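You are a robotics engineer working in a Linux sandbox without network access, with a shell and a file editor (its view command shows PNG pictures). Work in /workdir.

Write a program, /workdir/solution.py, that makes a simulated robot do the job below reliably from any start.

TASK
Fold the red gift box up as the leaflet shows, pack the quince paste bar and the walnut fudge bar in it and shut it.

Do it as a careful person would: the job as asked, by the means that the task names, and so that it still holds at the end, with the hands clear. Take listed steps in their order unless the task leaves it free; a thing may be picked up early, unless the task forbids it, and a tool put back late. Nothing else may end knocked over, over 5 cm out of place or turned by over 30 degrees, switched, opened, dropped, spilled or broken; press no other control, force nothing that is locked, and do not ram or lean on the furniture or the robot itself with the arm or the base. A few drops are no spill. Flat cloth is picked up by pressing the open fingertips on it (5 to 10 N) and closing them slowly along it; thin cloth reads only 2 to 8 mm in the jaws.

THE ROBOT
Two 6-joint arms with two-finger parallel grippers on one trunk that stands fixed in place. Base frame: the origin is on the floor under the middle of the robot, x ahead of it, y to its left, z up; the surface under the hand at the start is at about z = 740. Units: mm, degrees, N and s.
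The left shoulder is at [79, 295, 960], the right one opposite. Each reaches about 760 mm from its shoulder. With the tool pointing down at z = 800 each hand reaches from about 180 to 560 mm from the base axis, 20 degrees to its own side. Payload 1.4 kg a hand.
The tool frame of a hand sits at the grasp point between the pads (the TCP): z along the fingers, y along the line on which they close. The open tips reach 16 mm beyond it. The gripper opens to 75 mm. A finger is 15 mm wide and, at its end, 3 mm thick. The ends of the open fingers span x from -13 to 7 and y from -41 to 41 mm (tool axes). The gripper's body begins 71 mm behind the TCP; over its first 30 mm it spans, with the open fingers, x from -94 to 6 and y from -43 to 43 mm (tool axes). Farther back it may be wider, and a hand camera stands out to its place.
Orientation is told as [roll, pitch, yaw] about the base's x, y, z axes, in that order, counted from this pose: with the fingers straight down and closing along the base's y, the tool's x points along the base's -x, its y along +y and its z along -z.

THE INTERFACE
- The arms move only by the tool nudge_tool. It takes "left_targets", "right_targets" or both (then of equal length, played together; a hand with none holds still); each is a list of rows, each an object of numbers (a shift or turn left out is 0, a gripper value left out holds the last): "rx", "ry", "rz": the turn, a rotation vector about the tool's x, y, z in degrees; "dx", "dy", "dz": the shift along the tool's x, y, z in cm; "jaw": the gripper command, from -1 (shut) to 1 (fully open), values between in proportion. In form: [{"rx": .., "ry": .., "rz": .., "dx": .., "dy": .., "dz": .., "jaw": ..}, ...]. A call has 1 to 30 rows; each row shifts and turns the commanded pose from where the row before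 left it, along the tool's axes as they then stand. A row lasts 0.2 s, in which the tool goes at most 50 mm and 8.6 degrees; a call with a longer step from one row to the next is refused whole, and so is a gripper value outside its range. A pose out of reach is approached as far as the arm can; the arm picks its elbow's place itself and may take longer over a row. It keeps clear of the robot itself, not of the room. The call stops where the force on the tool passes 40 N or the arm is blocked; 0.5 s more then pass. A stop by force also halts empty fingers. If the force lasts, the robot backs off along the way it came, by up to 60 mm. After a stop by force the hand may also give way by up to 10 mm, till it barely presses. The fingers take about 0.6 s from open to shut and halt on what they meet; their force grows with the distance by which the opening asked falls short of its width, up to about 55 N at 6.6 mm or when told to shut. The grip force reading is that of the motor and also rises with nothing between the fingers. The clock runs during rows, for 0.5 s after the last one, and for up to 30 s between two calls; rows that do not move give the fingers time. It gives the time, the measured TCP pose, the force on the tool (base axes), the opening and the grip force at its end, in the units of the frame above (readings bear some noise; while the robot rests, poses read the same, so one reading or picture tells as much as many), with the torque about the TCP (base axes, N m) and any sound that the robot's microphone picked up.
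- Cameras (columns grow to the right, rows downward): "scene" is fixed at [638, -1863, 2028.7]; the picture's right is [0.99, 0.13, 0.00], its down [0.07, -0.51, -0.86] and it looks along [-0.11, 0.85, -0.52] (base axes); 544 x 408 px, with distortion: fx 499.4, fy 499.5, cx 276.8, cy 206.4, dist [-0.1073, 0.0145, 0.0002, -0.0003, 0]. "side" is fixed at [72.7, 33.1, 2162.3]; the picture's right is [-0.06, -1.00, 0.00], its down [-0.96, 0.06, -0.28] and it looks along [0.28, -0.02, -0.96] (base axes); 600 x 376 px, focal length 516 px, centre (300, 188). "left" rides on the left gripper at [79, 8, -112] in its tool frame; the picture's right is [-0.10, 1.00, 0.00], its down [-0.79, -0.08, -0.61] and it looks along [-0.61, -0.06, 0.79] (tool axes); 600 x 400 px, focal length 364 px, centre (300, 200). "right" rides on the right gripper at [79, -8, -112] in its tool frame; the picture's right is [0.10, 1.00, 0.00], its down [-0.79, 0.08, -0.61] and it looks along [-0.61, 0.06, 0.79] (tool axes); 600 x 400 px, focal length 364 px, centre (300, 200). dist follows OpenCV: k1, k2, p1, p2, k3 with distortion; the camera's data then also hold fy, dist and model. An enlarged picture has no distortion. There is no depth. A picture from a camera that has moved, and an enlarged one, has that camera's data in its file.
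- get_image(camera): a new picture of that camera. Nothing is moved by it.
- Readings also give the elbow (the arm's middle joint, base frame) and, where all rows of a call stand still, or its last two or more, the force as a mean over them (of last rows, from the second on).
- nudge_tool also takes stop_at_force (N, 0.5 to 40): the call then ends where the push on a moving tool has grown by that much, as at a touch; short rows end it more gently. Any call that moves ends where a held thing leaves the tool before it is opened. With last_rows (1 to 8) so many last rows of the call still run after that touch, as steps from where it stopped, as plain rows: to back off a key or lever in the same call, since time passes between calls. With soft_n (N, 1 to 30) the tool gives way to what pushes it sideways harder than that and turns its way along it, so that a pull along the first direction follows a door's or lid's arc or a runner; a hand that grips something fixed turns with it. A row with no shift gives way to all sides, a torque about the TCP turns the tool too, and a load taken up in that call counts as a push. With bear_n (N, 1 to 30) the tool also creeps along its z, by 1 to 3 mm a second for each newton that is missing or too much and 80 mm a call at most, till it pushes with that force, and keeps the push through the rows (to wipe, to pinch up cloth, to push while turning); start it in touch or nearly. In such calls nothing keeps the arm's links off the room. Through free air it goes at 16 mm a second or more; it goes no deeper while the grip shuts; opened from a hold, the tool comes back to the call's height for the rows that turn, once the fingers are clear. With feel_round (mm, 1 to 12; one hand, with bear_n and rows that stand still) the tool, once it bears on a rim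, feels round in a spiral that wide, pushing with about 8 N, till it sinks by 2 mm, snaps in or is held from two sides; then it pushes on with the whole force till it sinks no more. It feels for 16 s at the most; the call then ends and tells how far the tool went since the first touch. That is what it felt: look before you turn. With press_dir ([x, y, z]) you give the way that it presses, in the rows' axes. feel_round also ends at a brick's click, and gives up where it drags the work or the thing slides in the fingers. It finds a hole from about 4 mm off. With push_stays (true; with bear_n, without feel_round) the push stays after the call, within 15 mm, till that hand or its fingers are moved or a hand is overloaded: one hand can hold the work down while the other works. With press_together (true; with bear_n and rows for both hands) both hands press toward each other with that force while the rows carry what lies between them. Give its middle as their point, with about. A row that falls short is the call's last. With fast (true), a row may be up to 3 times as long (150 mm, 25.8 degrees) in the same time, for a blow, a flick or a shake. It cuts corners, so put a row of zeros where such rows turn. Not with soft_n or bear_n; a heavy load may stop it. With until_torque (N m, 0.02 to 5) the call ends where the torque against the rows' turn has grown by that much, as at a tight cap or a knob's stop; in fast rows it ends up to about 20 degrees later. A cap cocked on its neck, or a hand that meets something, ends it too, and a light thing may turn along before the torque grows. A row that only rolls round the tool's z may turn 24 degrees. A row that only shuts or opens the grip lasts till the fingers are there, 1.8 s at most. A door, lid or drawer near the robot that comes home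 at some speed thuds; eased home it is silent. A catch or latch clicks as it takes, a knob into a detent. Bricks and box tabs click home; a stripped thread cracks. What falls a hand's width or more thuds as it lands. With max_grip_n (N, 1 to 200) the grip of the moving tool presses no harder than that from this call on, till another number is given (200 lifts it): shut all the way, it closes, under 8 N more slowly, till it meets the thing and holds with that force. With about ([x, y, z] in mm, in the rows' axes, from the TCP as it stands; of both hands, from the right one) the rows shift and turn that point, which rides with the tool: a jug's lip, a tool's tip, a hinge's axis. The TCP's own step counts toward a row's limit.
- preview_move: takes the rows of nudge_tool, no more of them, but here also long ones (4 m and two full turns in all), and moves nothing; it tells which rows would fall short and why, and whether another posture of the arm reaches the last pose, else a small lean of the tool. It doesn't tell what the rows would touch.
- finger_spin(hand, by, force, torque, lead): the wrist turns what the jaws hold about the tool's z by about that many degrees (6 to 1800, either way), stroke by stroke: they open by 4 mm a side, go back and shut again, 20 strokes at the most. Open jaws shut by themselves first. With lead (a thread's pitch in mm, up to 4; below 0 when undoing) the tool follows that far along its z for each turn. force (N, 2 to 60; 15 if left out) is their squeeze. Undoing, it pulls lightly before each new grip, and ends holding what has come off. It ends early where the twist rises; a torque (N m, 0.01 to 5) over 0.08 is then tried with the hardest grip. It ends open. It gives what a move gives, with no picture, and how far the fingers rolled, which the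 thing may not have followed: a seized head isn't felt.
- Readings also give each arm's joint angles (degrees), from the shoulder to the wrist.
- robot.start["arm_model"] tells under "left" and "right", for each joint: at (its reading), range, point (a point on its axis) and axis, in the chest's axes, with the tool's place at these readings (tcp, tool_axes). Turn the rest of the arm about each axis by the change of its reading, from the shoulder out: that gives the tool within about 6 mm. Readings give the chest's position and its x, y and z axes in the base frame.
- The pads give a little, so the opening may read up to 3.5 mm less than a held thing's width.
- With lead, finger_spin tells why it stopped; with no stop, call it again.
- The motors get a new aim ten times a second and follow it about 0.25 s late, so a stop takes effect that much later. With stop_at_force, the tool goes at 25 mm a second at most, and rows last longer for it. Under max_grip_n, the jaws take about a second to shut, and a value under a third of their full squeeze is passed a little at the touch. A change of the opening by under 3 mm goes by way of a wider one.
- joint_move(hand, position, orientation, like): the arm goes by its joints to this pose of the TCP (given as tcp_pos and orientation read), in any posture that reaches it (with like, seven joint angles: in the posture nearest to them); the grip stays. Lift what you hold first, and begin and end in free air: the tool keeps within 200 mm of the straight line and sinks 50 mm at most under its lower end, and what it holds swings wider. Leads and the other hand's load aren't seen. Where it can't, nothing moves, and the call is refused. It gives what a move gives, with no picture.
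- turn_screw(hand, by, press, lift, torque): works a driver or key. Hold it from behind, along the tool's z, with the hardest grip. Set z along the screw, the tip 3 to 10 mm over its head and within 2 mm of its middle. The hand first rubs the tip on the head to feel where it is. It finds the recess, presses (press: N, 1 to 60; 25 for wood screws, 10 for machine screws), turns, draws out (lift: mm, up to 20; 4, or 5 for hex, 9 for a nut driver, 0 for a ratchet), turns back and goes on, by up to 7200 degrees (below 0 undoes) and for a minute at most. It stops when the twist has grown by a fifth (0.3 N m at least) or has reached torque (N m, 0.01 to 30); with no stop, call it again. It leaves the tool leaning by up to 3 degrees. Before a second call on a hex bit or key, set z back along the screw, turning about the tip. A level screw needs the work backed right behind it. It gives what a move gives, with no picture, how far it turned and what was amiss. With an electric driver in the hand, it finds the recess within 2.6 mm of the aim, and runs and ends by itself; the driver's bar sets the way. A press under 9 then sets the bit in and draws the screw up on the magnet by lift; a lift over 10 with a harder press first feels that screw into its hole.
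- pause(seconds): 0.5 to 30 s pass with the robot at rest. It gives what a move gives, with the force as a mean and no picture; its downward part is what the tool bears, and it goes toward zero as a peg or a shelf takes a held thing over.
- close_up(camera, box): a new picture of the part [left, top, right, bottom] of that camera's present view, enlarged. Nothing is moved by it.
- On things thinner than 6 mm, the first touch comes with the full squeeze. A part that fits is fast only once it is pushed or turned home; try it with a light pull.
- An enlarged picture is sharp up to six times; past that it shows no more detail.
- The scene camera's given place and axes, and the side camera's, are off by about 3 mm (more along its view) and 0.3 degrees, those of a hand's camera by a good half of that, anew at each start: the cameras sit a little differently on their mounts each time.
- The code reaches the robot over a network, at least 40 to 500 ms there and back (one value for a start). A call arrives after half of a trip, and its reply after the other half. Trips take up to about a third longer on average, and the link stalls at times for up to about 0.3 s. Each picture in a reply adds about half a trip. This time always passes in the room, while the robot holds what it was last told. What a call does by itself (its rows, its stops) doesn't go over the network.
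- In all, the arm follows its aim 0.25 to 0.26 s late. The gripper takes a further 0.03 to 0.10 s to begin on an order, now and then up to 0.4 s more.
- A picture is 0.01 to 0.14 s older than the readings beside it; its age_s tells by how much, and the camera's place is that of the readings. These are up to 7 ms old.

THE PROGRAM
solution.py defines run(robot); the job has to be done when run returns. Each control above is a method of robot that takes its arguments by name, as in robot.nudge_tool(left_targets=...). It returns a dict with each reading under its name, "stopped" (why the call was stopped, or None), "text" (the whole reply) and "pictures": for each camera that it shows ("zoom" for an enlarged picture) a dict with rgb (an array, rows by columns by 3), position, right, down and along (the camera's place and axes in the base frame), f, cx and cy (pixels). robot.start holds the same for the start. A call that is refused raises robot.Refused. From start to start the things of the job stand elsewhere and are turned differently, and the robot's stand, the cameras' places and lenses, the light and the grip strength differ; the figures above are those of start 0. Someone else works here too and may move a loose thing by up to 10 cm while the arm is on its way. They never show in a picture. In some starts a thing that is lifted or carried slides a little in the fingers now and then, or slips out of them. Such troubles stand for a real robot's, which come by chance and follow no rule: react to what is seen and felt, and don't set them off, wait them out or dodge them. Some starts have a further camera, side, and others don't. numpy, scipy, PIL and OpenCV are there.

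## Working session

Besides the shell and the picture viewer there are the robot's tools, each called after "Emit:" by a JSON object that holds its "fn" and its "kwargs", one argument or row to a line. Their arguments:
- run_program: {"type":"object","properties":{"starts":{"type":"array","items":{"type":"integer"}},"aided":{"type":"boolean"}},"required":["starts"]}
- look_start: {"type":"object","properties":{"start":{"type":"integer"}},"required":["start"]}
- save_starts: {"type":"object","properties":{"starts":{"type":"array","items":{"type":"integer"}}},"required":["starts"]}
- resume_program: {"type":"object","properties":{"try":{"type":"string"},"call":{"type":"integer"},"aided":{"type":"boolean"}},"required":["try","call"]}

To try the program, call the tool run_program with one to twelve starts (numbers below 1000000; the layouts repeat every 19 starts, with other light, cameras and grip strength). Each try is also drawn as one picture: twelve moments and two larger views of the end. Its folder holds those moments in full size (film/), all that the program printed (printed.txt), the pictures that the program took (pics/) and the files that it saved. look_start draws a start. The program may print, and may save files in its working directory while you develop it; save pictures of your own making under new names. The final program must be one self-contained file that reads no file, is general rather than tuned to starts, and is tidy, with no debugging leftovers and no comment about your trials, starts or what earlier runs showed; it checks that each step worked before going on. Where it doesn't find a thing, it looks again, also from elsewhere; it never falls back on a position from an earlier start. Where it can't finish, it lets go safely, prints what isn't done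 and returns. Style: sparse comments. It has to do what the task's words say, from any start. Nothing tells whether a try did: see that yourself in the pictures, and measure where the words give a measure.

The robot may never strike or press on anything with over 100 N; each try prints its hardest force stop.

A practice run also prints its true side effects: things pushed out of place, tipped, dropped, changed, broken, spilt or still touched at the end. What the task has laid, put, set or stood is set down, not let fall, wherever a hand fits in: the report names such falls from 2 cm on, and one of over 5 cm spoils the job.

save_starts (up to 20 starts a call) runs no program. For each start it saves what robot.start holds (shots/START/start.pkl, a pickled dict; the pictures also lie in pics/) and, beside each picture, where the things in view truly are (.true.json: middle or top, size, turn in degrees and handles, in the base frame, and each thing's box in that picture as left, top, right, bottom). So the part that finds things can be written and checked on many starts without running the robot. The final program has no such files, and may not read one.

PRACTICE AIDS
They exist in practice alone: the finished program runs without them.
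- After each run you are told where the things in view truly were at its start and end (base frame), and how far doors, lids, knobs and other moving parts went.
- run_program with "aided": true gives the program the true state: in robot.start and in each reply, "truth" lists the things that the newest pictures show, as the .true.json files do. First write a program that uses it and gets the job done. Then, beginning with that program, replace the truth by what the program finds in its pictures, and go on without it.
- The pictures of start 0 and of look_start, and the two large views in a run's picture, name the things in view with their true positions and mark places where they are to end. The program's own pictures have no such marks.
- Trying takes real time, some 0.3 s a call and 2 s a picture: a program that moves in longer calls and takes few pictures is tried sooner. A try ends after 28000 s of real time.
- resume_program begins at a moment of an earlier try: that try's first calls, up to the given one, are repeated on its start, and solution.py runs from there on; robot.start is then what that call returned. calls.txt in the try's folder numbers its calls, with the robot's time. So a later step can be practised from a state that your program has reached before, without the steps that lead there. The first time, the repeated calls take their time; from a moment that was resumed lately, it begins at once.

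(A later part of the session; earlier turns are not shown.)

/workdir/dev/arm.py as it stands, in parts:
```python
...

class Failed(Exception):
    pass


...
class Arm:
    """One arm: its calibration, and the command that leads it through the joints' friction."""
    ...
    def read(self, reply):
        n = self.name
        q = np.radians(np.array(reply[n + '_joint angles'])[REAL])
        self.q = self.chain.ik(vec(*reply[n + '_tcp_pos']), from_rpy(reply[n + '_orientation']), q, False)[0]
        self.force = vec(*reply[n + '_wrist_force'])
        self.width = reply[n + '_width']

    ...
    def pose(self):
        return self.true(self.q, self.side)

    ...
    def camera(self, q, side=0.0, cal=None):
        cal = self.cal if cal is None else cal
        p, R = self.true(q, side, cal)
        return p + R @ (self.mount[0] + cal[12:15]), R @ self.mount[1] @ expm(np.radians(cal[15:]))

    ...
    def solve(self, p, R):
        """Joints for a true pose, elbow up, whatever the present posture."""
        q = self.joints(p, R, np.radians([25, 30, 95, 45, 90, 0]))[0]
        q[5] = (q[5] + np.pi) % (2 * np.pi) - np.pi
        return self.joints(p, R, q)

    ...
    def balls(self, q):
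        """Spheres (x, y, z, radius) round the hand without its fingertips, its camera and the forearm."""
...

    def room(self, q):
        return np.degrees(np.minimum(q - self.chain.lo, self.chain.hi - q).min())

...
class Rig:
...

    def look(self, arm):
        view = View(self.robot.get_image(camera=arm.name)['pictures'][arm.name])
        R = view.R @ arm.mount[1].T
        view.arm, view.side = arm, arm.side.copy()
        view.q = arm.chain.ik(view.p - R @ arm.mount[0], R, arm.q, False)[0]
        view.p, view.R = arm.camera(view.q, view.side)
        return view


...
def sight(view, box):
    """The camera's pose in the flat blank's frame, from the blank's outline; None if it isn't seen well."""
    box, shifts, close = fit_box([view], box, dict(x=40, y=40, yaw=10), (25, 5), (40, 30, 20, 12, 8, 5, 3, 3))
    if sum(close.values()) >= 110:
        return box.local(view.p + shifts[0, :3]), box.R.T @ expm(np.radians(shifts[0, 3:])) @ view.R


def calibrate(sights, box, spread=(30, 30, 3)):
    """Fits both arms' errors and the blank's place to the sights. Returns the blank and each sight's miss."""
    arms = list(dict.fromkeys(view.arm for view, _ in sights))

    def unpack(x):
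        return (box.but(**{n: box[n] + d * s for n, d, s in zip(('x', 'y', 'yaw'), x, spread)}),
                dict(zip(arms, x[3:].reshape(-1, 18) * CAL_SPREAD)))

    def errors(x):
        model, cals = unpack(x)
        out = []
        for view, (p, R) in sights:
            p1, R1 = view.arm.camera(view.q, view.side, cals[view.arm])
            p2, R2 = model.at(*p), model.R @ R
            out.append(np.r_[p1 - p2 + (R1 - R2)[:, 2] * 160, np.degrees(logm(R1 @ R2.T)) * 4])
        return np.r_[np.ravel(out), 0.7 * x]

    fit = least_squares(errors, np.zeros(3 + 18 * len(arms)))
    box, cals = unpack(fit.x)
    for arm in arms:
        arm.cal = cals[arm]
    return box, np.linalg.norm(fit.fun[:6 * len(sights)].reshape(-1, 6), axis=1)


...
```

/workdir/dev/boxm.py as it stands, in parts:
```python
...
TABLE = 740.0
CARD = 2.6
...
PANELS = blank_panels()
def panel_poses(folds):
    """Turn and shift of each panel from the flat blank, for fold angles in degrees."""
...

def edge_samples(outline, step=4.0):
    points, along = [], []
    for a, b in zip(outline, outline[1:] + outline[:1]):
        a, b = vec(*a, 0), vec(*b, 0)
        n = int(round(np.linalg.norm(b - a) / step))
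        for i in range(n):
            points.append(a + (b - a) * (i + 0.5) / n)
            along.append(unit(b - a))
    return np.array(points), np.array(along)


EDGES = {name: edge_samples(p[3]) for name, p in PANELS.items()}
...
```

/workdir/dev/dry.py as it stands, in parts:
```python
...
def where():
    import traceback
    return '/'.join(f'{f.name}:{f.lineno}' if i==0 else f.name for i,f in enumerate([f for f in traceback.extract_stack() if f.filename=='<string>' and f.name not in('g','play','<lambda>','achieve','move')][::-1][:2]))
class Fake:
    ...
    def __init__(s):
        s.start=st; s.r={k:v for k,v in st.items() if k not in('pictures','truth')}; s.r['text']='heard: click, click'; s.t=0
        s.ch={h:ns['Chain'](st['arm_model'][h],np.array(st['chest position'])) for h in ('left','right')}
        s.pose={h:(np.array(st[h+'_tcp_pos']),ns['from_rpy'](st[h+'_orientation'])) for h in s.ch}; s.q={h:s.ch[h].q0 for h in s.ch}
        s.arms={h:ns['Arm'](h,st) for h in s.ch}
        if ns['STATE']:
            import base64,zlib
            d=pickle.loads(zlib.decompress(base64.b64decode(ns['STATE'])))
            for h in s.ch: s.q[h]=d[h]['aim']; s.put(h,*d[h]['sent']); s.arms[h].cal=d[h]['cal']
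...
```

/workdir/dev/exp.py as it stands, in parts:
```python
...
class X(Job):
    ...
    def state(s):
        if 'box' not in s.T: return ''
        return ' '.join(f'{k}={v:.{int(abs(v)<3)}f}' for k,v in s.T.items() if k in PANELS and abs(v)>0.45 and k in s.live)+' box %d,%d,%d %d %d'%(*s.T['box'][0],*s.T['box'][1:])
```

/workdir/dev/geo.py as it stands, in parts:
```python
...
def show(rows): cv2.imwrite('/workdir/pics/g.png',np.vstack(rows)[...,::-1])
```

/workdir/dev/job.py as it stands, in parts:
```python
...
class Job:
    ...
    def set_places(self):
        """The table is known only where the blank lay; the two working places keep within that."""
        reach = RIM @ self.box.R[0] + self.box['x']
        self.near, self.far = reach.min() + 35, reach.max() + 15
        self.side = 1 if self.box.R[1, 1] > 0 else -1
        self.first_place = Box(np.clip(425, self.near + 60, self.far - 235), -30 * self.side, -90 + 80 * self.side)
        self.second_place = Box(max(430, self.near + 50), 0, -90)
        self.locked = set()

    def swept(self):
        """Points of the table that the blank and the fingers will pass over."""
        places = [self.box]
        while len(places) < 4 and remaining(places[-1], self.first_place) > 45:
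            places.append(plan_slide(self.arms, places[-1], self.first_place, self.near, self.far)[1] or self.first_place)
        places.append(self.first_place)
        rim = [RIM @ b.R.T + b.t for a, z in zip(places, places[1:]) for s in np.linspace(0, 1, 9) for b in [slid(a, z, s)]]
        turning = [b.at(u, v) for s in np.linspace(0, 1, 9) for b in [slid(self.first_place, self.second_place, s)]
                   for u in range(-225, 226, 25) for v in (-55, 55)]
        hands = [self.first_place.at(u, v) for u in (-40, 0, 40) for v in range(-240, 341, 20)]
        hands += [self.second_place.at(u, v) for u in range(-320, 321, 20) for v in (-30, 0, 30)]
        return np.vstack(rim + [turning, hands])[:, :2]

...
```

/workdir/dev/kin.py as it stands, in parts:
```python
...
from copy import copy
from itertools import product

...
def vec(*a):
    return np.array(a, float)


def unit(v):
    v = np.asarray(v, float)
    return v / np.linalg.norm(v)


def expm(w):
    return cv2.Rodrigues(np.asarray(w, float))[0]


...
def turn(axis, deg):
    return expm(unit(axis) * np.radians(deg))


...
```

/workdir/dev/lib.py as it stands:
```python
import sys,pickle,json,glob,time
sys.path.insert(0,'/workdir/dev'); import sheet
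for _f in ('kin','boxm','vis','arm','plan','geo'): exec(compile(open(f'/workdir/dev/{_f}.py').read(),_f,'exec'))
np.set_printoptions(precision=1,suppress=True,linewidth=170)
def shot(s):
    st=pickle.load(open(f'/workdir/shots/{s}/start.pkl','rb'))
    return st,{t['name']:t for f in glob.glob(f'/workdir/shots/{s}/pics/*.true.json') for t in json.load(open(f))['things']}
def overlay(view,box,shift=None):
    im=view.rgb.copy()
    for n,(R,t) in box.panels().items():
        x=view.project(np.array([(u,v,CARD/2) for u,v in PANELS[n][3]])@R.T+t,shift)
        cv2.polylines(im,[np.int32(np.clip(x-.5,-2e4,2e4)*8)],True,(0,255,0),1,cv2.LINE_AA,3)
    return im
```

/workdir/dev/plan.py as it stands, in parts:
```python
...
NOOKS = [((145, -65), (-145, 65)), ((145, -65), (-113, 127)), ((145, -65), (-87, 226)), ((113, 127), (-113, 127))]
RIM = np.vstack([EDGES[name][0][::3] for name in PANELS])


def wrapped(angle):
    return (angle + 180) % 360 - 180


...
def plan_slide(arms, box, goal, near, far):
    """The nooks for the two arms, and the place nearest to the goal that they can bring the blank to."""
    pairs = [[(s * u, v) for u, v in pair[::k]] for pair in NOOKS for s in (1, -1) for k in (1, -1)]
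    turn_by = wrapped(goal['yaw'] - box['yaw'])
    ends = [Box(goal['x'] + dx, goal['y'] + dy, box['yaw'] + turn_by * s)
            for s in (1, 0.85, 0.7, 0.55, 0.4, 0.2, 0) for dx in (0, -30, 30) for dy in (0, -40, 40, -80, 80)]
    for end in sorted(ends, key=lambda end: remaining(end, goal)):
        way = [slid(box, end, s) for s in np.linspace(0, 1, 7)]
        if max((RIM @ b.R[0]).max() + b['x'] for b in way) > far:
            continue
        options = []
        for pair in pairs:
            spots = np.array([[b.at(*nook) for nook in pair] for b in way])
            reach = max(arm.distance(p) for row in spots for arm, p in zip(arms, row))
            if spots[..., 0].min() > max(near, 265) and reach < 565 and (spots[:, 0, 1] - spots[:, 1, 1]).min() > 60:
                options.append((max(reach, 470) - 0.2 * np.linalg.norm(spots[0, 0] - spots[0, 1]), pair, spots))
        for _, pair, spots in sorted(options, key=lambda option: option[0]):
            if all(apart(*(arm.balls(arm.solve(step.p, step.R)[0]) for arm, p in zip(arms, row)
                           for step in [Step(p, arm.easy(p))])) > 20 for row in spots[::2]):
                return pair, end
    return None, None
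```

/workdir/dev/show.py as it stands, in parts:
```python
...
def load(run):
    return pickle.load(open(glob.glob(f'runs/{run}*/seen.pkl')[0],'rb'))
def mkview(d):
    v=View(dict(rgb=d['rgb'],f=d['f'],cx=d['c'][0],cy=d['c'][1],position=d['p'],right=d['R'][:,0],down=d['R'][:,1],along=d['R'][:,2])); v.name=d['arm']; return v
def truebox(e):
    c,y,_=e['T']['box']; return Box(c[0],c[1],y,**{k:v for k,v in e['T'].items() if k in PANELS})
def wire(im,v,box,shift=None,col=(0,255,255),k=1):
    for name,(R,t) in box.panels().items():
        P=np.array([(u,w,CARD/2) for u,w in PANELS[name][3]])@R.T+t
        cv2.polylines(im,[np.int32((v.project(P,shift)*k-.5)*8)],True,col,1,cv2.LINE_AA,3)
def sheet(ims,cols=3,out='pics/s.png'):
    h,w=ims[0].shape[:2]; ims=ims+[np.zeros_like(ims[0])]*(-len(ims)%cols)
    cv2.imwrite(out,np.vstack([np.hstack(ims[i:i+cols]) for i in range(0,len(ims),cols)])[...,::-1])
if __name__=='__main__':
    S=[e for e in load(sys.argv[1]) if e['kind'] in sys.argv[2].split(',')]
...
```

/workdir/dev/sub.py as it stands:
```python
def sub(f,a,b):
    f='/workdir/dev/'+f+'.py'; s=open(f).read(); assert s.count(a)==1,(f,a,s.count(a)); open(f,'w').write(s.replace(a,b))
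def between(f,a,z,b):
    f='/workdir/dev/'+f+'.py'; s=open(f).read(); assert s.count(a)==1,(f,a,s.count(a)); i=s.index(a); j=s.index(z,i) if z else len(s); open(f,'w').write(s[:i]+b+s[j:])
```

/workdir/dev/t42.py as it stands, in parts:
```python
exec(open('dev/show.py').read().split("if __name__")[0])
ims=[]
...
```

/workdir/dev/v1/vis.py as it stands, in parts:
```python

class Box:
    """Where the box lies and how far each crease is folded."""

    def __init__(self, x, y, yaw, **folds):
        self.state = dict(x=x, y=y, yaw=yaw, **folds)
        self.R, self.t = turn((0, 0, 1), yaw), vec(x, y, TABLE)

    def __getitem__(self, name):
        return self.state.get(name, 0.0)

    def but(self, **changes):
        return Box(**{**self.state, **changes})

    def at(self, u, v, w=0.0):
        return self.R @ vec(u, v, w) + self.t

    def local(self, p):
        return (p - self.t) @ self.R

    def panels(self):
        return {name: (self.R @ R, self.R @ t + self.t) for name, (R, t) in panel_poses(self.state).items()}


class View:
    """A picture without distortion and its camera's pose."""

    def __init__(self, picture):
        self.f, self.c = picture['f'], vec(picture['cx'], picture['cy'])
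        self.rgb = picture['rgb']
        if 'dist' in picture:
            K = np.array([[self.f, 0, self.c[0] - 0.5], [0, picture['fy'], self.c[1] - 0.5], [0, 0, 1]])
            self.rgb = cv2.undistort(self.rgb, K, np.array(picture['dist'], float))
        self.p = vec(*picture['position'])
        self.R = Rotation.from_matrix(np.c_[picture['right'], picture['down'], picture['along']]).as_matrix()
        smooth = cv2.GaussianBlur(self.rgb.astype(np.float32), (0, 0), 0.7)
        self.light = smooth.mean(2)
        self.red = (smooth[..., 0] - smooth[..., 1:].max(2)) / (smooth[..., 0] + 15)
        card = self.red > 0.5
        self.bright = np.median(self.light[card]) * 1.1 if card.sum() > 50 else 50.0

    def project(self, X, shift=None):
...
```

View /workdir/pics/s.png

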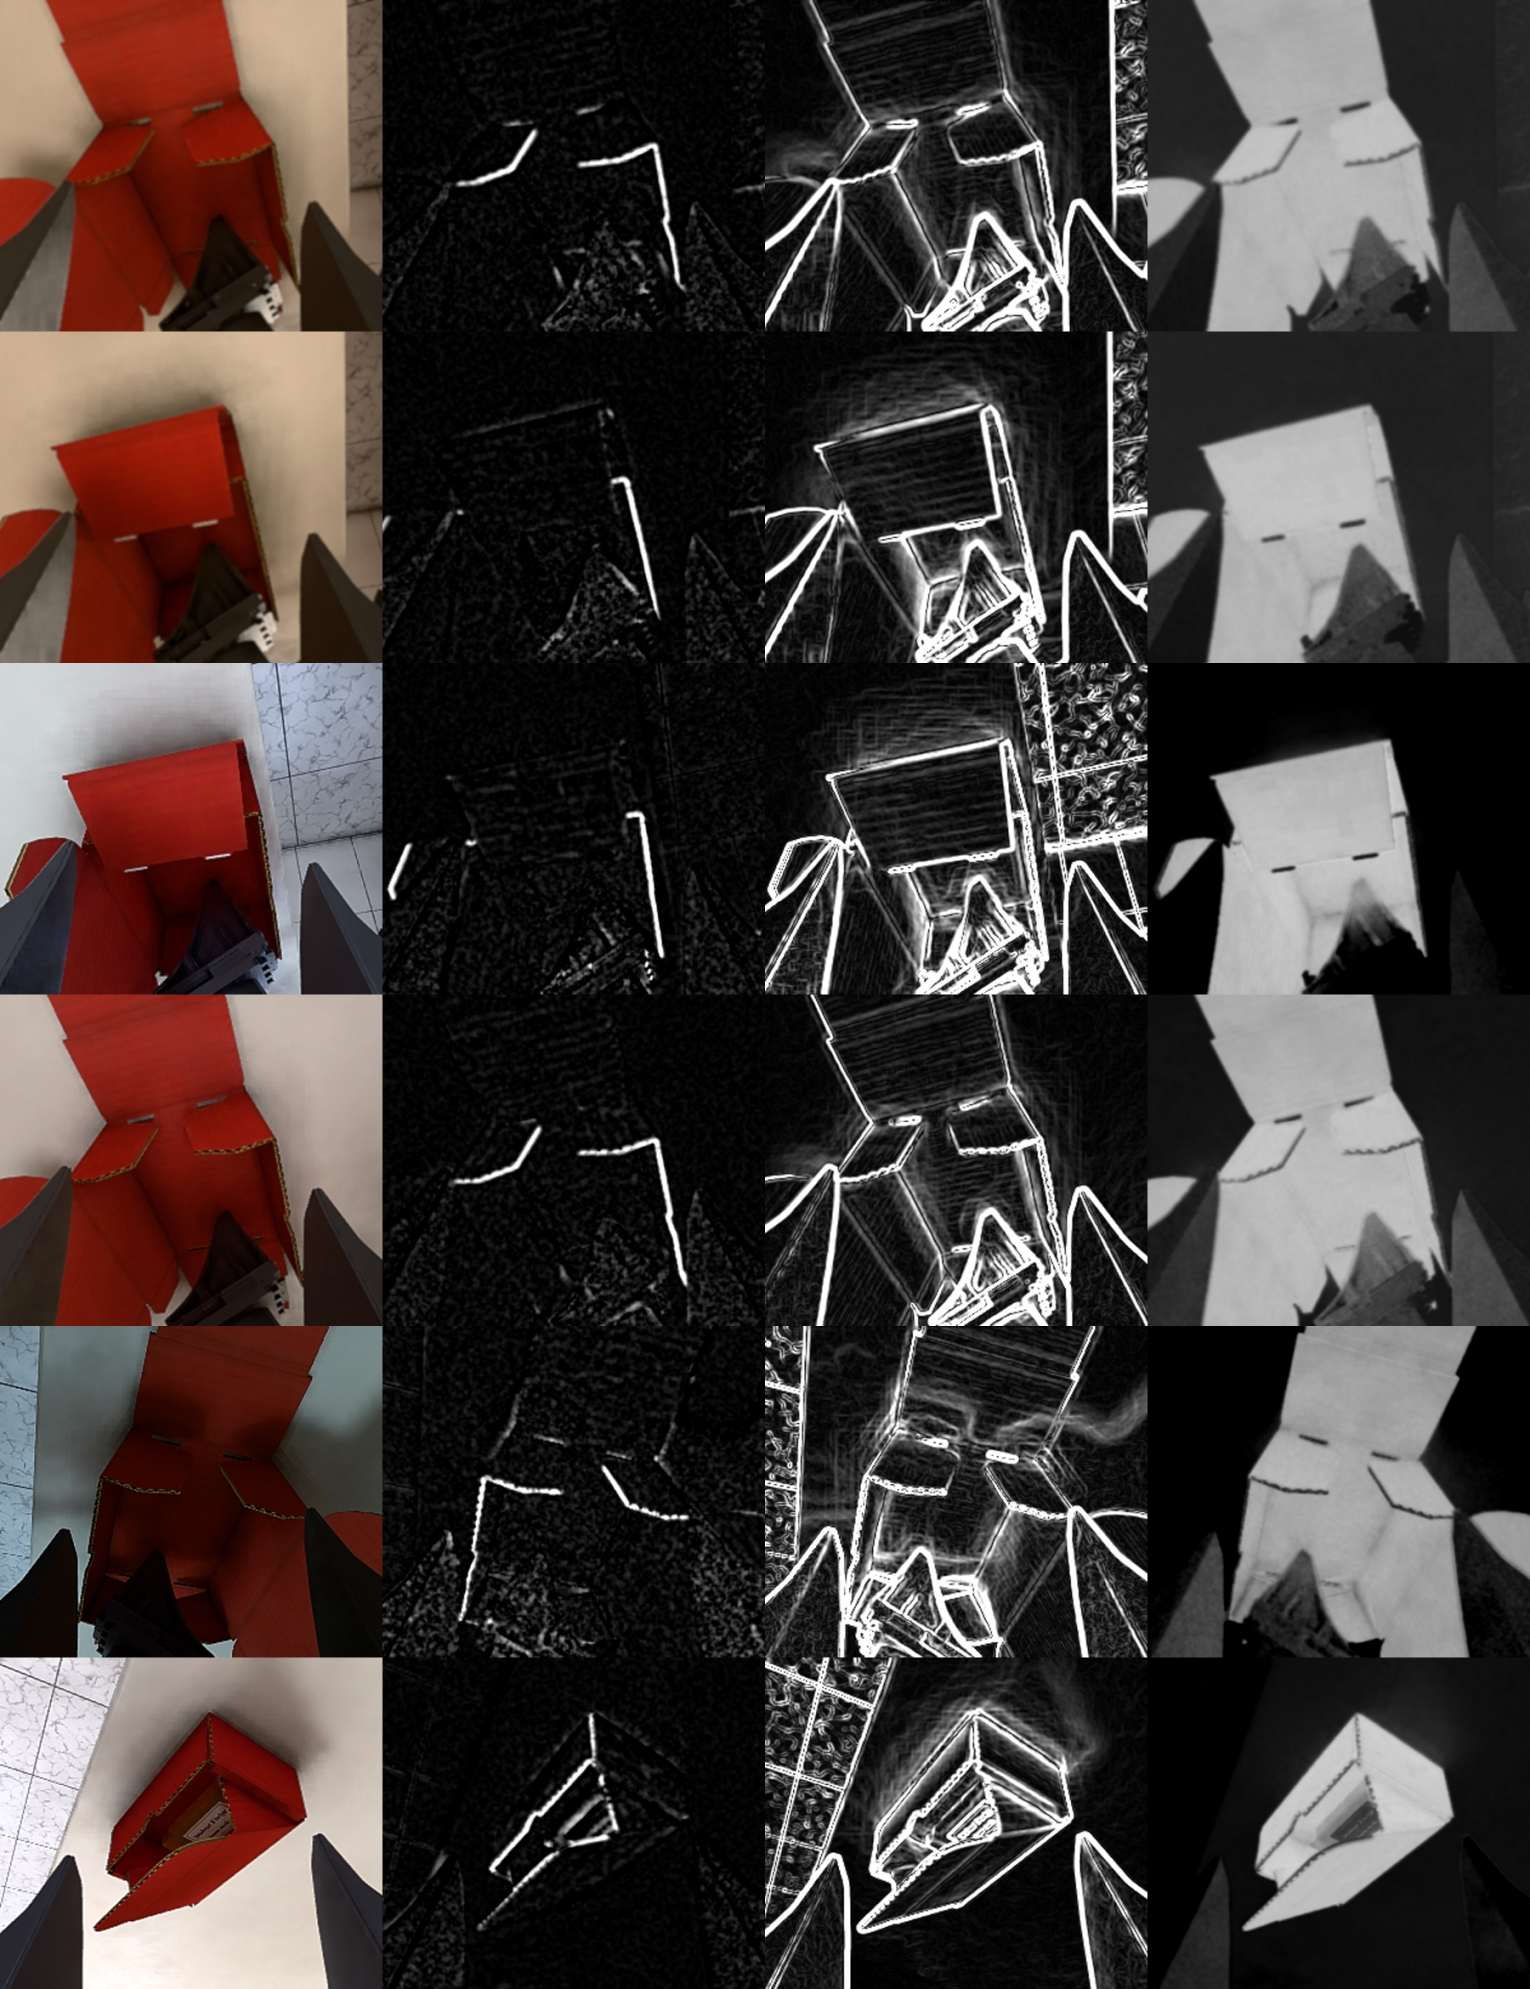

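```bash
cd /workdir; cp dev/vis.py dev/vis_old.py; cp -r dev /tmp/dev_ctx11; python3 - <<'P'
exec(open('dev/sub.py').read())
between('boxm','def edge_samples',None,'''def blank_chart():
    """The number of the panel at each square millimetre of the flat blank."""
    chart = np.full((600, 600), -1)
    for i, panel in enumerate(PANELS.values()):
        chart[cv2.fillPoly(np.zeros(chart.shape, np.uint8), [np.int32(np.round(panel[3])) + 300], 1) > 0] = i
    return chart


def panel_at(points):
    u, v = np.moveaxis(np.clip(points[..., :2] + 300.5, 0, 599).astype(int), -1, 0)
    return CHART[v, u]


def rim_samples(step=4.0):
    """Points round each panel at half the card's thickness: the point, the outward normal, the panel, whether it is a cut."""
    names, rows = list(PANELS), []
    for i, (name, (parent, _, _, outline)) in enumerate(PANELS.items()):
        for a, b in zip(outline, outline[1:] + outline[:1]):
            a, b = vec(*a, CARD / 2), vec(*b, CARD / 2)
            count, out = int(round(np.linalg.norm(b - a) / step)), np.cross(unit(b - a), (0, 0, 1))
            for p in (a + (b - a) * (k + 0.5) / count for k in range(count)):
                j = panel_at(p + 2 * out)
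                rows.append((p, out, i, j < 0 or (names[j] != parent and PANELS[names[j]][0] != name)))
    return map(np.array, zip(*rows))


CHART = blank_chart()
RIM, RIM_OUT, RIM_PANEL, RIM_CUT = rim_samples()
CORNERS = [np.array([(u, v, w) for u, v in panel[3] for w in (0, CARD)]) for panel in PANELS.values()]
''')
sub('plan',"RIM = np.vstack([EDGES[name][0][::3] for name in PANELS])\n","OUTLINE = RIM[RIM_CUT][::3]\n")
sub('plan',"(RIM @ b.R[0])","(OUTLINE @ b.R[0])")
sub('job',"reach = RIM @","reach = OUTLINE @")
sub('job',"[RIM @ b.R.T","[OUTLINE @ b.R.T")
open('dev/vis.py','w').write('''

class Box:
    """Where a thing lies on the table and, for the box, how far each crease is folded."""

    def __init__(self, x, y, yaw, **folds):
        self.state = dict(x=x, y=y, yaw=yaw, **folds)
        self.R, self.t = turn((0, 0, 1), yaw), vec(x, y, TABLE)

    def __getitem__(self, name):
        return self.state.get(name, 0.0)

    def but(self, **changes):
        return Box(**{**self.state, **changes})

    def at(self, u, v, w=0.0):
        return self.R @ vec(u, v, w) + self.t

    def local(self, p):
        return (p - self.t) @ self.R

    @cached_property
    def panels(self):
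        return {name: (self.R @ R, self.R @ t + self.t) for name, (R, t) in panel_poses(self.state).items()}

    @cached_property
    def stacked(self):
        return tuple(map(np.array, zip(*self.panels.values())))

    def on_rim(self, points, which=slice(None)):
        """Takes points beside the rim's samples from the flat blank into the base frame."""
        R, t = (a[RIM_PANEL[which]] for a in self.stacked)
        return np.einsum('nij,nj->ni', R, points) + t


class View:
    """A picture without distortion and its camera's pose."""

    def __init__(self, picture):
        self.f, self.c = picture['f'], vec(picture['cx'], picture['cy'])
        self.rgb = picture['rgb']
        if 'dist' in picture:
            K = np.array([[self.f, 0, self.c[0] - 0.5], [0, picture['fy'], self.c[1] - 0.5], [0, 0, 1]])
            self.rgb = cv2.undistort(self.rgb, K, np.array(picture['dist'], float))
        self.p = vec(*picture['position'])
        self.R = Rotation.from_matrix(np.c_[picture['right'], picture['down'], picture['along']]).as_matrix()
        self.smooth = cv2.GaussianBlur(self.rgb.astype(np.float32), (0, 0), 0.8)
        r, g, b = np.moveaxis(self.smooth, 2, 0)
        self.red = (r - np.maximum(g, b)) / (r + 15)
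        self.kraft = cv2.morphologyEx((g - b) / (r + 20), cv2.MORPH_TOPHAT, np.ones((7, 7)))
        self.slope = np.gradient(np.log(r + 15))[::-1]
        self.cover([])

    def cover(self, solids):
        """Marks where these convex solids hide the table."""
        solids = [solid for solid in solids if ((solid - self.p) @ self.R[:, 2]).min() > 15]
        self.hidden = cv2.dilate(self.outline(solids), np.ones((9, 9)))
        self.evidence = np.where(self.red > 0.42, 1, self.hidden - np.float32(1)).astype(np.float32)

    def project(self, X, shift=None):
        p, R = self.p, self.R
        if shift is not None:
            p, R = p + shift[:3], expm(np.radians(shift[3:])) @ R
        d = (X - p) @ R
        return self.f * d[..., :2] / np.maximum(d[..., 2:], 5.0) + self.c

    def sample(self, image, x, outside=np.nan):
        return map_coordinates(image, [x[..., 1] - 0.5, x[..., 0] - 0.5], order=1, cval=outside)

    def outline(self, solids, shift=None):
        mask = np.zeros(self.red.shape, np.uint8)
        for solid in solids:
            corners = np.int32(np.clip(self.project(solid, shift) - 0.5, -2e4, 2e4) * 8)
            cv2.fillConvexPoly(mask, cv2.convexHull(corners), 1, shift=3)
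        return mask

    def silhouette(self, box, shift=None):
        return self.outline([corners @ R.T + t for corners, R, t in zip(CORNERS, *box.stacked)], shift)

    def rims(self, box, shift):
        """The rim's samples in sight: their numbers, pixels and outward normals, and whether a cut shows its brown core there."""
        P, (R, t) = box.on_rim(RIM), box.stacked
        eye = (self.p - t)[:, None] @ R
        ray = (P - t[:, None]) @ R - eye
        s = (CARD / 2 - eye[..., 2]) / (ray[..., 2] + 1e-9)
        behind = (panel_at(eye + s[..., None] * ray) == np.arange(len(R))[:, None]) & (s > 0) & (s < 0.99)
        x = self.project(P, shift)
        i = np.flatnonzero(~behind.any(0) & (self.sample(self.hidden, x, 1) == 0))
        out, ahead = (box.on_rim(RIM[i] + d, i) for d in (RIM_OUT[i], np.cross(RIM_OUT[i], (0, 0, 1))))
        n = (self.project(ahead, shift) - x[i])[:, ::-1] * (-1, 1)
        n *= (np.sign(((self.project(out, shift) - x[i]) * n).sum(1)) / (np.linalg.norm(n, axis=1) + 1e-9))[:, None]
        facing = ((out - P[i]) * (self.p - P[i])).sum(1) / np.linalg.norm(self.p - P[i], axis=1)
        return i, x[i], n, RIM_CUT[i] & (facing > 0.4)

    def agreement(self, box, shift, edges):
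        """How well the box covers the red, and, if asked, how well its rims lie on edges; in square pixels."""
        score = float((self.evidence * self.silhouette(box, shift)).sum())
        if edges:
            _, x, n, core = self.rims(box, shift)
            line = x + vec(-2, 0, 2)[:, None, None] * n
            step = np.abs(sum(self.sample(slope, line, 0) * across for slope, across in zip(self.slope, n.T))).max(0)
            ridge = self.sample(self.kraft, line[:, core], 0).max(0)
            score += 10 * (np.minimum(step / 0.06, 1) - 0.4).sum() + 25 * (np.minimum(ridge / 0.09, 1) - 0.5).sum()
        return score

    def matches(self, box, shift, reach):
        """Pairs rim points with the nearest brown ridge or, on the outline, the nearest end of the red.

        Returns their numbers, points, normals and partners, and how many were sought."""
        i, x, n, core = self.rims(box, shift)
        up = self.project(box.on_rim(RIM[i] + vec(0, 0, CARD / 2), i), shift) - x
        face = np.sign((up * n).sum(1))[:, None]
        mask = self.silhouette(box, shift)
        border = np.all([self.sample(mask, x + face * up + d * n, 1) == 0 for d in (2.5, 5)], 0)
        core &= reach < 10
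        steps = np.arange(-reach - 4, reach + 4.01, 0.5)
        line = x[:, None] + steps[:, None] * n[:, None]
        red, kraft, hidden = (self.sample(image, line, outside) for image, outside in ((self.red, np.nan), (self.kraft, 0), (self.hidden, 1)))
        ends = (red[:, 7:-8] > 0.42) & (red[:, 8:-7] <= 0.42) & (red[:, 15:] < 0.33) & (hidden[:, 15:] == 0)
        ridges = (kraft[:, 7:-8] > 0.05) & (kraft[:, 7:-8] >= kraft[:, 6:-9]) & (kraft[:, 7:-8] > kraft[:, 8:-7])
        core &= ridges.any(1) | ~border
        hits = np.where(core[:, None], ridges, ends & border[:, None])
        j = np.flatnonzero(hits.any(1))
        k = np.where(hits[j], np.abs(steps[7:-8]), 1e9).argmin(1) + 7
        offset = steps[k] + np.where(core[j], 0, 0.5 * (red[j, k] - 0.42) / (red[j, k] - red[j, k + 1] + 1e-9))
        P = RIM[i] + face * ~core[:, None] * vec(0, 0, CARD / 2)
        return i[j], P[j], n[j], x[j] + offset[:, None] * n[j], (core | border).sum()


class Fit:
    """The box as some views show it, and the small shifts of their cameras."""

    def __init__(self, views, box):
        self.views, self.box, self.shifts = views, box, np.zeros((len(views), 6))
        self.close, self.share = 0, 0.0

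    def score(self, box, edges=True):
        return sum(view.agreement(box, shift, edges) for view, shift in zip(self.views, self.shifts))

    def climb(self, step):
        """Slides and turns the box till it covers the red best."""
        best = self.score(self.box, False)
        while step > 2:
            box = self.box
            tries = [box.but(**{name: box[name] + s * step * k}) for name, k in (('x', 1), ('y', 1), ('yaw', 0.5)) for s in (1, -1)]
            scores = [self.score(box, False) for box in tries]
            if max(scores) > best:
                best, self.box = max(scores), tries[np.argmax(scores)]
            else:
                step /= 2
        return best

    def choose(self, options):
        """Takes the best of these sets of fold angles; it has to be clearly better to be far from the present ones."""
        box = self.box
        self.box = max((box.but(**option) for option in [{}] + options),
                       key=lambda other: self.score(other) - min(150, 6 * sum(abs(other[n] - box[n]) for n in PANELS)))

    def refine(self, free, slack, reaches):
        """Fits the `free` values (name: spread) and each camera's pose (spread `slack`) to the edges."""
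        start, names = self.box, list(free)
        spread = np.r_[list(free.values()), np.repeat(np.array(slack * len(self.views), float), 3)]
        x = np.r_[np.zeros(len(names)), self.shifts.ravel()] / spread

        def unpack(x):
            x = x * spread
            return start.but(**{n: start[n] + d for n, d in zip(names, x)}), x[len(names):].reshape(-1, 6)

        def errors(x):
            box, shifts = unpack(x)
            return np.concatenate([((view.project(box.on_rim(P, i), shift) - to) * n).sum(1)
                                   for view, shift, (i, P, n, to, _) in zip(self.views, shifts, found)])
        for reach in reaches:
            found = [view.matches(self.box, shift, reach) for view, shift in zip(self.views, self.shifts)]
            for _ in range(3):
                e = errors(x)
                J = np.array([errors(x + d) - e for d in np.eye(len(x)) * 1e-4]).T * 1e4
                w = 0.3 / (max(reach / 5, 0.7) ** 2 + e ** 2)
                x = x - np.linalg.solve(J.T @ (J * w[:, None]) + np.eye(len(x)), J.T @ (w * e) + x)
            self.box, self.shifts = unpack(x)
        self.close = (np.abs(errors(x)) < 1.5).sum()
        self.share = self.close / max(sum(match[-1] for match in found), 60)


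SIDE_STATES = (0, 0, 0), (43, 5, 5), (51, 54, 59), (70, 54, 59), (90, 52, 63), (90, 80, 100)


def follow_box(views, box, names):
    """Finds the box near its expected state; the named creases may have any angle."""
    fit = Fit(views, box)
    free = {'x': 20, 'y': 20, 'yaw': 10, **{name: 6 if name in names else 1.5 for name in PANELS if box[name] or name in names}}
    for step in 24, 6:
        fit.climb(step)
        fit.refine({name: free[name] for name in ('x', 'y', 'yaw')}, (1.5, 0.3), (8, 5))
        for n in 'LR':
            if 'inner' + n in names:
                fit.choose([dict(zip(('outer' + n, 'top' + n, 'inner' + n), state)) for state in SIDE_STATES])
        for name in names:
            fit.choose([{name: angle} for angle in np.arange(-20, 125, 4) + step / 4])
        fit.refine(free, (1.5, 0.3), (8, 5, 3))
        if fit.share > 0.8:
            break
    return fit


GRID = 4.0


def table_grid(w=0.0):
    x, y = np.meshgrid(np.arange(0, 1100, GRID), np.arange(-800, 800, GRID))
    return np.dstack([x, y, np.full_like(x, TABLE + w)])


def search_blank(views):
    """The flat blank's rough place, by template, and the share of it that shows red."""
    grid = table_grid(CARD)
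    seen = [view.sample(view.evidence, view.project(grid), 0) for view in views]
    score = np.float32(np.max(seen, 0) + 0.3 * np.minimum(np.min(seen, 0), 0) * (np.max(seen, 0) <= 0))
    best = 0.0, None
    for yaw in range(-180, 180, 5):
        shape = np.zeros((161, 161), np.float32)
        for panel in PANELS.values():
            outline = np.array(panel[3]) @ turn((0, 0, 1), yaw)[:2, :2].T
            cv2.fillPoly(shape, [np.int32(np.round(outline / GRID + 80))], 1)
        kernel = 2 * shape - cv2.dilate(shape, np.ones((9, 9)))
        _, top, _, (i, j) = cv2.minMaxLoc(cv2.filter2D(score, -1, kernel, borderType=cv2.BORDER_CONSTANT))
        top /= np.abs(kernel).sum()
        if top > best[0]:
            best = top, Box(*grid[j, i, :2], yaw)
    return best[1], best[0]
''')
sub('kin',"from itertools","from functools import cached_property\nfrom itertools")
sub('arm',"class Failed",'''FINGER = np.array([(x, y, z) for z, back, thick in ((16.5, -7, 3), (-25, -40, 18), (-52, -90, 32), (-75, -94, 32))
                   for x in (7, back) for y in (0, thick)], float)
BODY = np.array(list(product((-94, 10), (-60, 60), (-71, -110))), float)
BALL = np.array([unit(d) for d in product((-1, 0, 1), repeat=3) if any(d)])


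class Failed''')
sub('arm',"    def room(self, q):",'''    def solids(self):
        """The hand and the forearm as they stand now, in convex parts."""
        p, R = self.pose()
        parts = [(FINGER + (0, self.width / 2, 0)) * (1, s, 1) for s in (1, -1)] + [BODY]
        return [p + part @ R.T for part in parts] + [ball[:3] + (ball[3] + 5) * BALL for ball in self.balls(self.q)]

    def room(self, q):''')
sub('arm',"        view.p, view.R = arm.camera(view.q, view.side)\n","        view.p, view.R = arm.camera(view.q, view.side)\n        view.cover(self.solids())\n")
sub('arm',"    def look(self, arm):","    def solids(self):\n        return self.left.solids() + self.right.solids()\n\n    def look(self, arm):")
between('arm',"    box, shifts, close = fit_box","\n\ndef calibrate",'''    fit = Fit([view], box)
    fit.refine(dict(x=40, y=40, yaw=10), (25, 5), (40, 30, 20, 12, 8, 5, 3, 3))
    if fit.close >= 110 and fit.share > 0.7:
        return fit.box.local(view.p + fit.shifts[0, :3]), fit.box.R.T @ expm(np.radians(fit.shifts[0, 3:])) @ view.R
''')
P
sed -i 's/\.panels()/.panels/g' dev/job*.py dev/geo.py dev/dry.py dev/show.py dev/lib.py
cat > dev/vt.py <<'P'
"""vision test on recorded views: vt.py RUN.. """
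exec(open('dev/show.py').read().split("if __name__")[0])
def entries(run,kind):
    f=glob.glob(f'runs/{run}*/seen.pkl')[0]; st=pickle.load(open(f.replace('seen','log'),'rb'))[0][2]
    if 'arm_model' not in st: st=pickle.load(open('shots/%s/start.pkl'%f.split('start')[1].split('/')[0],'rb'))
    arms={h:Arm(h,st) for h in ('left','right')}
    for e in pickle.load(open(f,'rb')):
        if e['kind']!=kind: continue
        for h,a in arms.items(): a.cal=e['cal'][h]; a.width,a.q=e['hands'][h][2:]
        V=[mkview(d) for d in e['views']]
        for v,d in zip(V,e['views']): v.cover(arms['left'].solids()+arms['right'].solids()); v.arm=arms[v.name]; v.q=d['q']; v.side=d['side']
        yield e,V
def report(run,e,fit,t):
    b,T=fit.box,truebox(e)
    print(run,e['n'],'%.1fs'%t,'sh %.2f/%d'%(fit.share,fit.close),'d %.0f %.0f %.1f'%(b['x']-T['x'],b['y']-T['y'],wrapped(b['yaw']-T['yaw'])),
      ' '.join(f"{n}={b[n]:.0f}"+(f"({b[n]-T[n]:+.0f})" if n in e['fresh'] else '')+('!!' if n in e['fresh'] and abs(b[n]-T[n])>5 else '') for n in e['names']))
if __name__=='__main__':
  for run in sys.argv[1:]:
    for e,V in entries(run,'box'):
        t=time.time(); fit=follow_box(V,Box(**e['box']),e['names']); report(run[-2:],e,fit,time.time()-t)
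P
export OMP_NUM_THREADS=1; python3 dev/vt.py 083_start27 083_start26
```

```text
27 31 0.4s sh 0.80/539 d 1 1 -0.8 
27 61 4.1s sh 0.85/594 d 2 -1 -0.8 back=86(+0) front=10(-3) lid=-4(-1) bearL=-13 bearR=-13(-0)
27 76 4.9s sh 0.88/729 d 1 3 -0.9 back=74(-1) front=88(+2) lid=-2(+1) fearL=-12(+1) fearR=-11(+2)
27 83 3.5s sh 0.93/723 d 2 2 0.1 back=74 front=86 lid=-2
27 94 2.1s sh 0.92/217 d 3 1 -0.4 front=78(-0) back=66(-0) fearR=88(-1) bearR=88(-1)
27 106 2.1s sh 0.99/232 d 1 0 0.5 front=75(-0) back=66(+0) fearL=93(-0) bearL=89(+0)
27 123 4.5s sh 0.79/244 d 2 -0 0.2 front=86(-1) back=87(+0) outerL=42(+1) topL=14
27 144 2.6s sh 0.85/164 d 2 0 -0.1 front=85(-0) back=85(-0) outerL=56(-34)!! topL=47(-29)!! innerL=58(-44)!!
27 148 2.6s sh 0.88/156 d 0 2 -0.0 front=86(+1) back=85(+0) outerL=89(-0) topL=34(-51)!! innerL=103(+9)!!
27 154 2.2s sh 0.84/196 d 5 7 -1.1 front=85(-1) back=85(+0) outerR=1(+1) topR=0 innerR=0
27 176 4.3s sh 0.65/200 d 5 7 -1.9 front=84(-1) back=86(+1) outerR=43 topR=11
27 193 4.6s sh 0.66/149 d 3 2 -1.7 front=85(-0) back=86(+1) outerR=90(+0) topR=38 innerR=100(+1)
27 197 1.1s sh 0.87/788 d 0 2 -0.4 
27 212 3.5s sh 0.86/788 d 1 2 -0.4 back=85 lid=-3 tuck=0(+1)
27 227 1.2s sh 0.88/810 d -1 1 -0.4 
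27 243 3.7s sh 0.88/796 d 0 2 -0.7 back=84 lid=-3 tuck=0(+1)
27 258 4.6s sh 0.88/805 d 1 2 -0.5 back=86 lid=-4 tuck=5(+3) wingL=91(+1)
27 273 4.5s sh 0.86/795 d 1 2 -0.8 back=86 lid=-4 tuck=5(+4) wingR=90(-1)
27 284 3.1s sh 0.83/929 d 2 2 -0.5 back=86 lid=-2 tuck=57(-1)
27 294 2.7s sh 0.89/811 d 0 2 0.2 back=92 lid=87
26 45 1.3s sh 0.75/484 d -0 -2 -0.6 
26 52 1.2s sh 0.74/462 d 2 -0 0.0 
26 81 5.1s sh 0.89/629 d 3 -2 -0.5 back=86(+0) front=11(-3) lid=-1(-1) bearL=-14 bearR=-13(-0)
26 97 4.9s sh 0.93/733 d 2 -0 -0.6 back=75(-1) front=87(+1) lid=1(+0) fearL=-12(+0) fearR=-10(+2)
26 104 3.4s sh 0.94/703 d 2 -1 -0.1 back=74 front=86 lid=1(+1)
26 115 2.2s sh 0.94/216 d 2 2 -0.3 front=76(+0) back=66(-1) fearR=93(-0) bearR=87(-1)
26 127 2.4s sh 0.93/217 d 2 -1 0.2 front=75(+0) back=66(-0) fearL=91(-1) bearL=91(+0)
26 144 4.3s sh 0.82/231 d 3 -0 0.9 front=86(-1) back=88(+1) outerL=42(+0) topL=11
26 157 2.3s sh 0.91/157 d 1 1 0.5 front=86(+0) back=86(+1) outerL=91(+1) topL=38(-42)!! innerL=100(+1)
26 163 2.5s sh 0.83/184 d 4 4 -1.3 front=84(-1) back=86(+1) outerR=1(+1) topR=0 innerR=1
26 176 4.0s sh 0.70/207 d 4 4 -1.4 front=84(-2) back=87(+1) outerR=44 topR=6
26 198 2.0s sh 0.90/172 d 3 5 -0.1 front=85(-0) back=85(-1) outerR=51 topR=48 innerR=60(-3)
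26 210 4.0s sh 0.78/138 d 2 -0 -0.5 front=86(+0) back=85(-0) outerR=90(+0) topR=86 innerR=98(+0)
26 214 1.0s sh 0.88/821 d -0 -1 0.2 
26 230 3.4s sh 0.87/797 d 1 -1 0.2 back=84 lid=-0 tuck=1(+2)
26 246 3.3s sh 0.86/799 d 1 -0 0.4 back=84 lid=-1 tuck=1(+2)
26 261 4.1s sh 0.86/819 d 0 0 -0.4 back=86 lid=-1(-2) tuck=5(+3) wingL=89(-0)
26 276 4.0s sh 0.86/851 d -1 -2 -0.2 back=86 lid=-0 tuck=4(+2) wingR=89(-0)
26 287 3.1s sh 0.82/909 d 1 -1 -0.5 back=86 lid=0 tuck=55(-1)
26 297 2.5s sh 0.85/689 d 1 -1 0.3 back=89 lid=58(-1)
26 307 2.4s sh 0.83/605 d 2 -1 -0.5 back=90 lid=58(-1)
26 317 2.1s sh 0.84/592 d 0 -1 -0.3 back=91 lid=58(-1)
26 327 2.3s sh 0.84/583 d 0 -1 -0.3 back=92 lid=58(-1)
```

```bash
cd /workdir; cat > dev/vs.py <<'P'
"""vs.py RUN:n ... : fit overlays"""
exec(open('dev/vt.py').read().split("if __name__")[0])
ims=[]
for a in sys.argv[1:]:
    run,n=a.split(':')
    for e,V in entries(run,'box'):
        if e['n']==int(n):
            fit=follow_box(V,Box(**e['box']),e['names']); report(run,e,fit,0); print(fit.shifts, fit.score(fit.box))
            for v,s in zip(V,fit.shifts):
                im=v.rgb.copy(); im[v.hidden>0]=im[v.hidden>0]//2+np.uint8([0,0,60]); im=cv2.resize(im,None,fx=2,fy=2,interpolation=cv2.INTER_CUBIC)
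                i,x,nn,core=v.rims(fit.box,s)
                for p,c in zip(x,core): cv2.circle(im,tuple(np.int32(p*2)),1,(255,255,0) if c else (255,255,255),-1)
                for p in v.matches(fit.box,s,3)[3]: cv2.circle(im,tuple(np.int32(p*2)),1,(0,255,0),-1)
                ims.append(im[:640,200:1000])
sheet(ims,2)
P
python3 dev/vs.py 083_start27:144 083_start27:176 083_start27:193 083_start26:163
```

```text
Traceback (most recent call last):
  File "/workdir/dev/vs.py", line 2, in <module>
    exec(open('dev/vt.py').read().split("if __name__")[0])
    ~~~~^^^^^^^^^^^^^^^^^^^^^^^^^^^^^^^^^^^^^^^^^^^^^^^^^^
  File "<string>", line 2
    exec(open('dev/show.py').read().split("
                                          ^
SyntaxError: unterminated string literal (detected at line 2)
```

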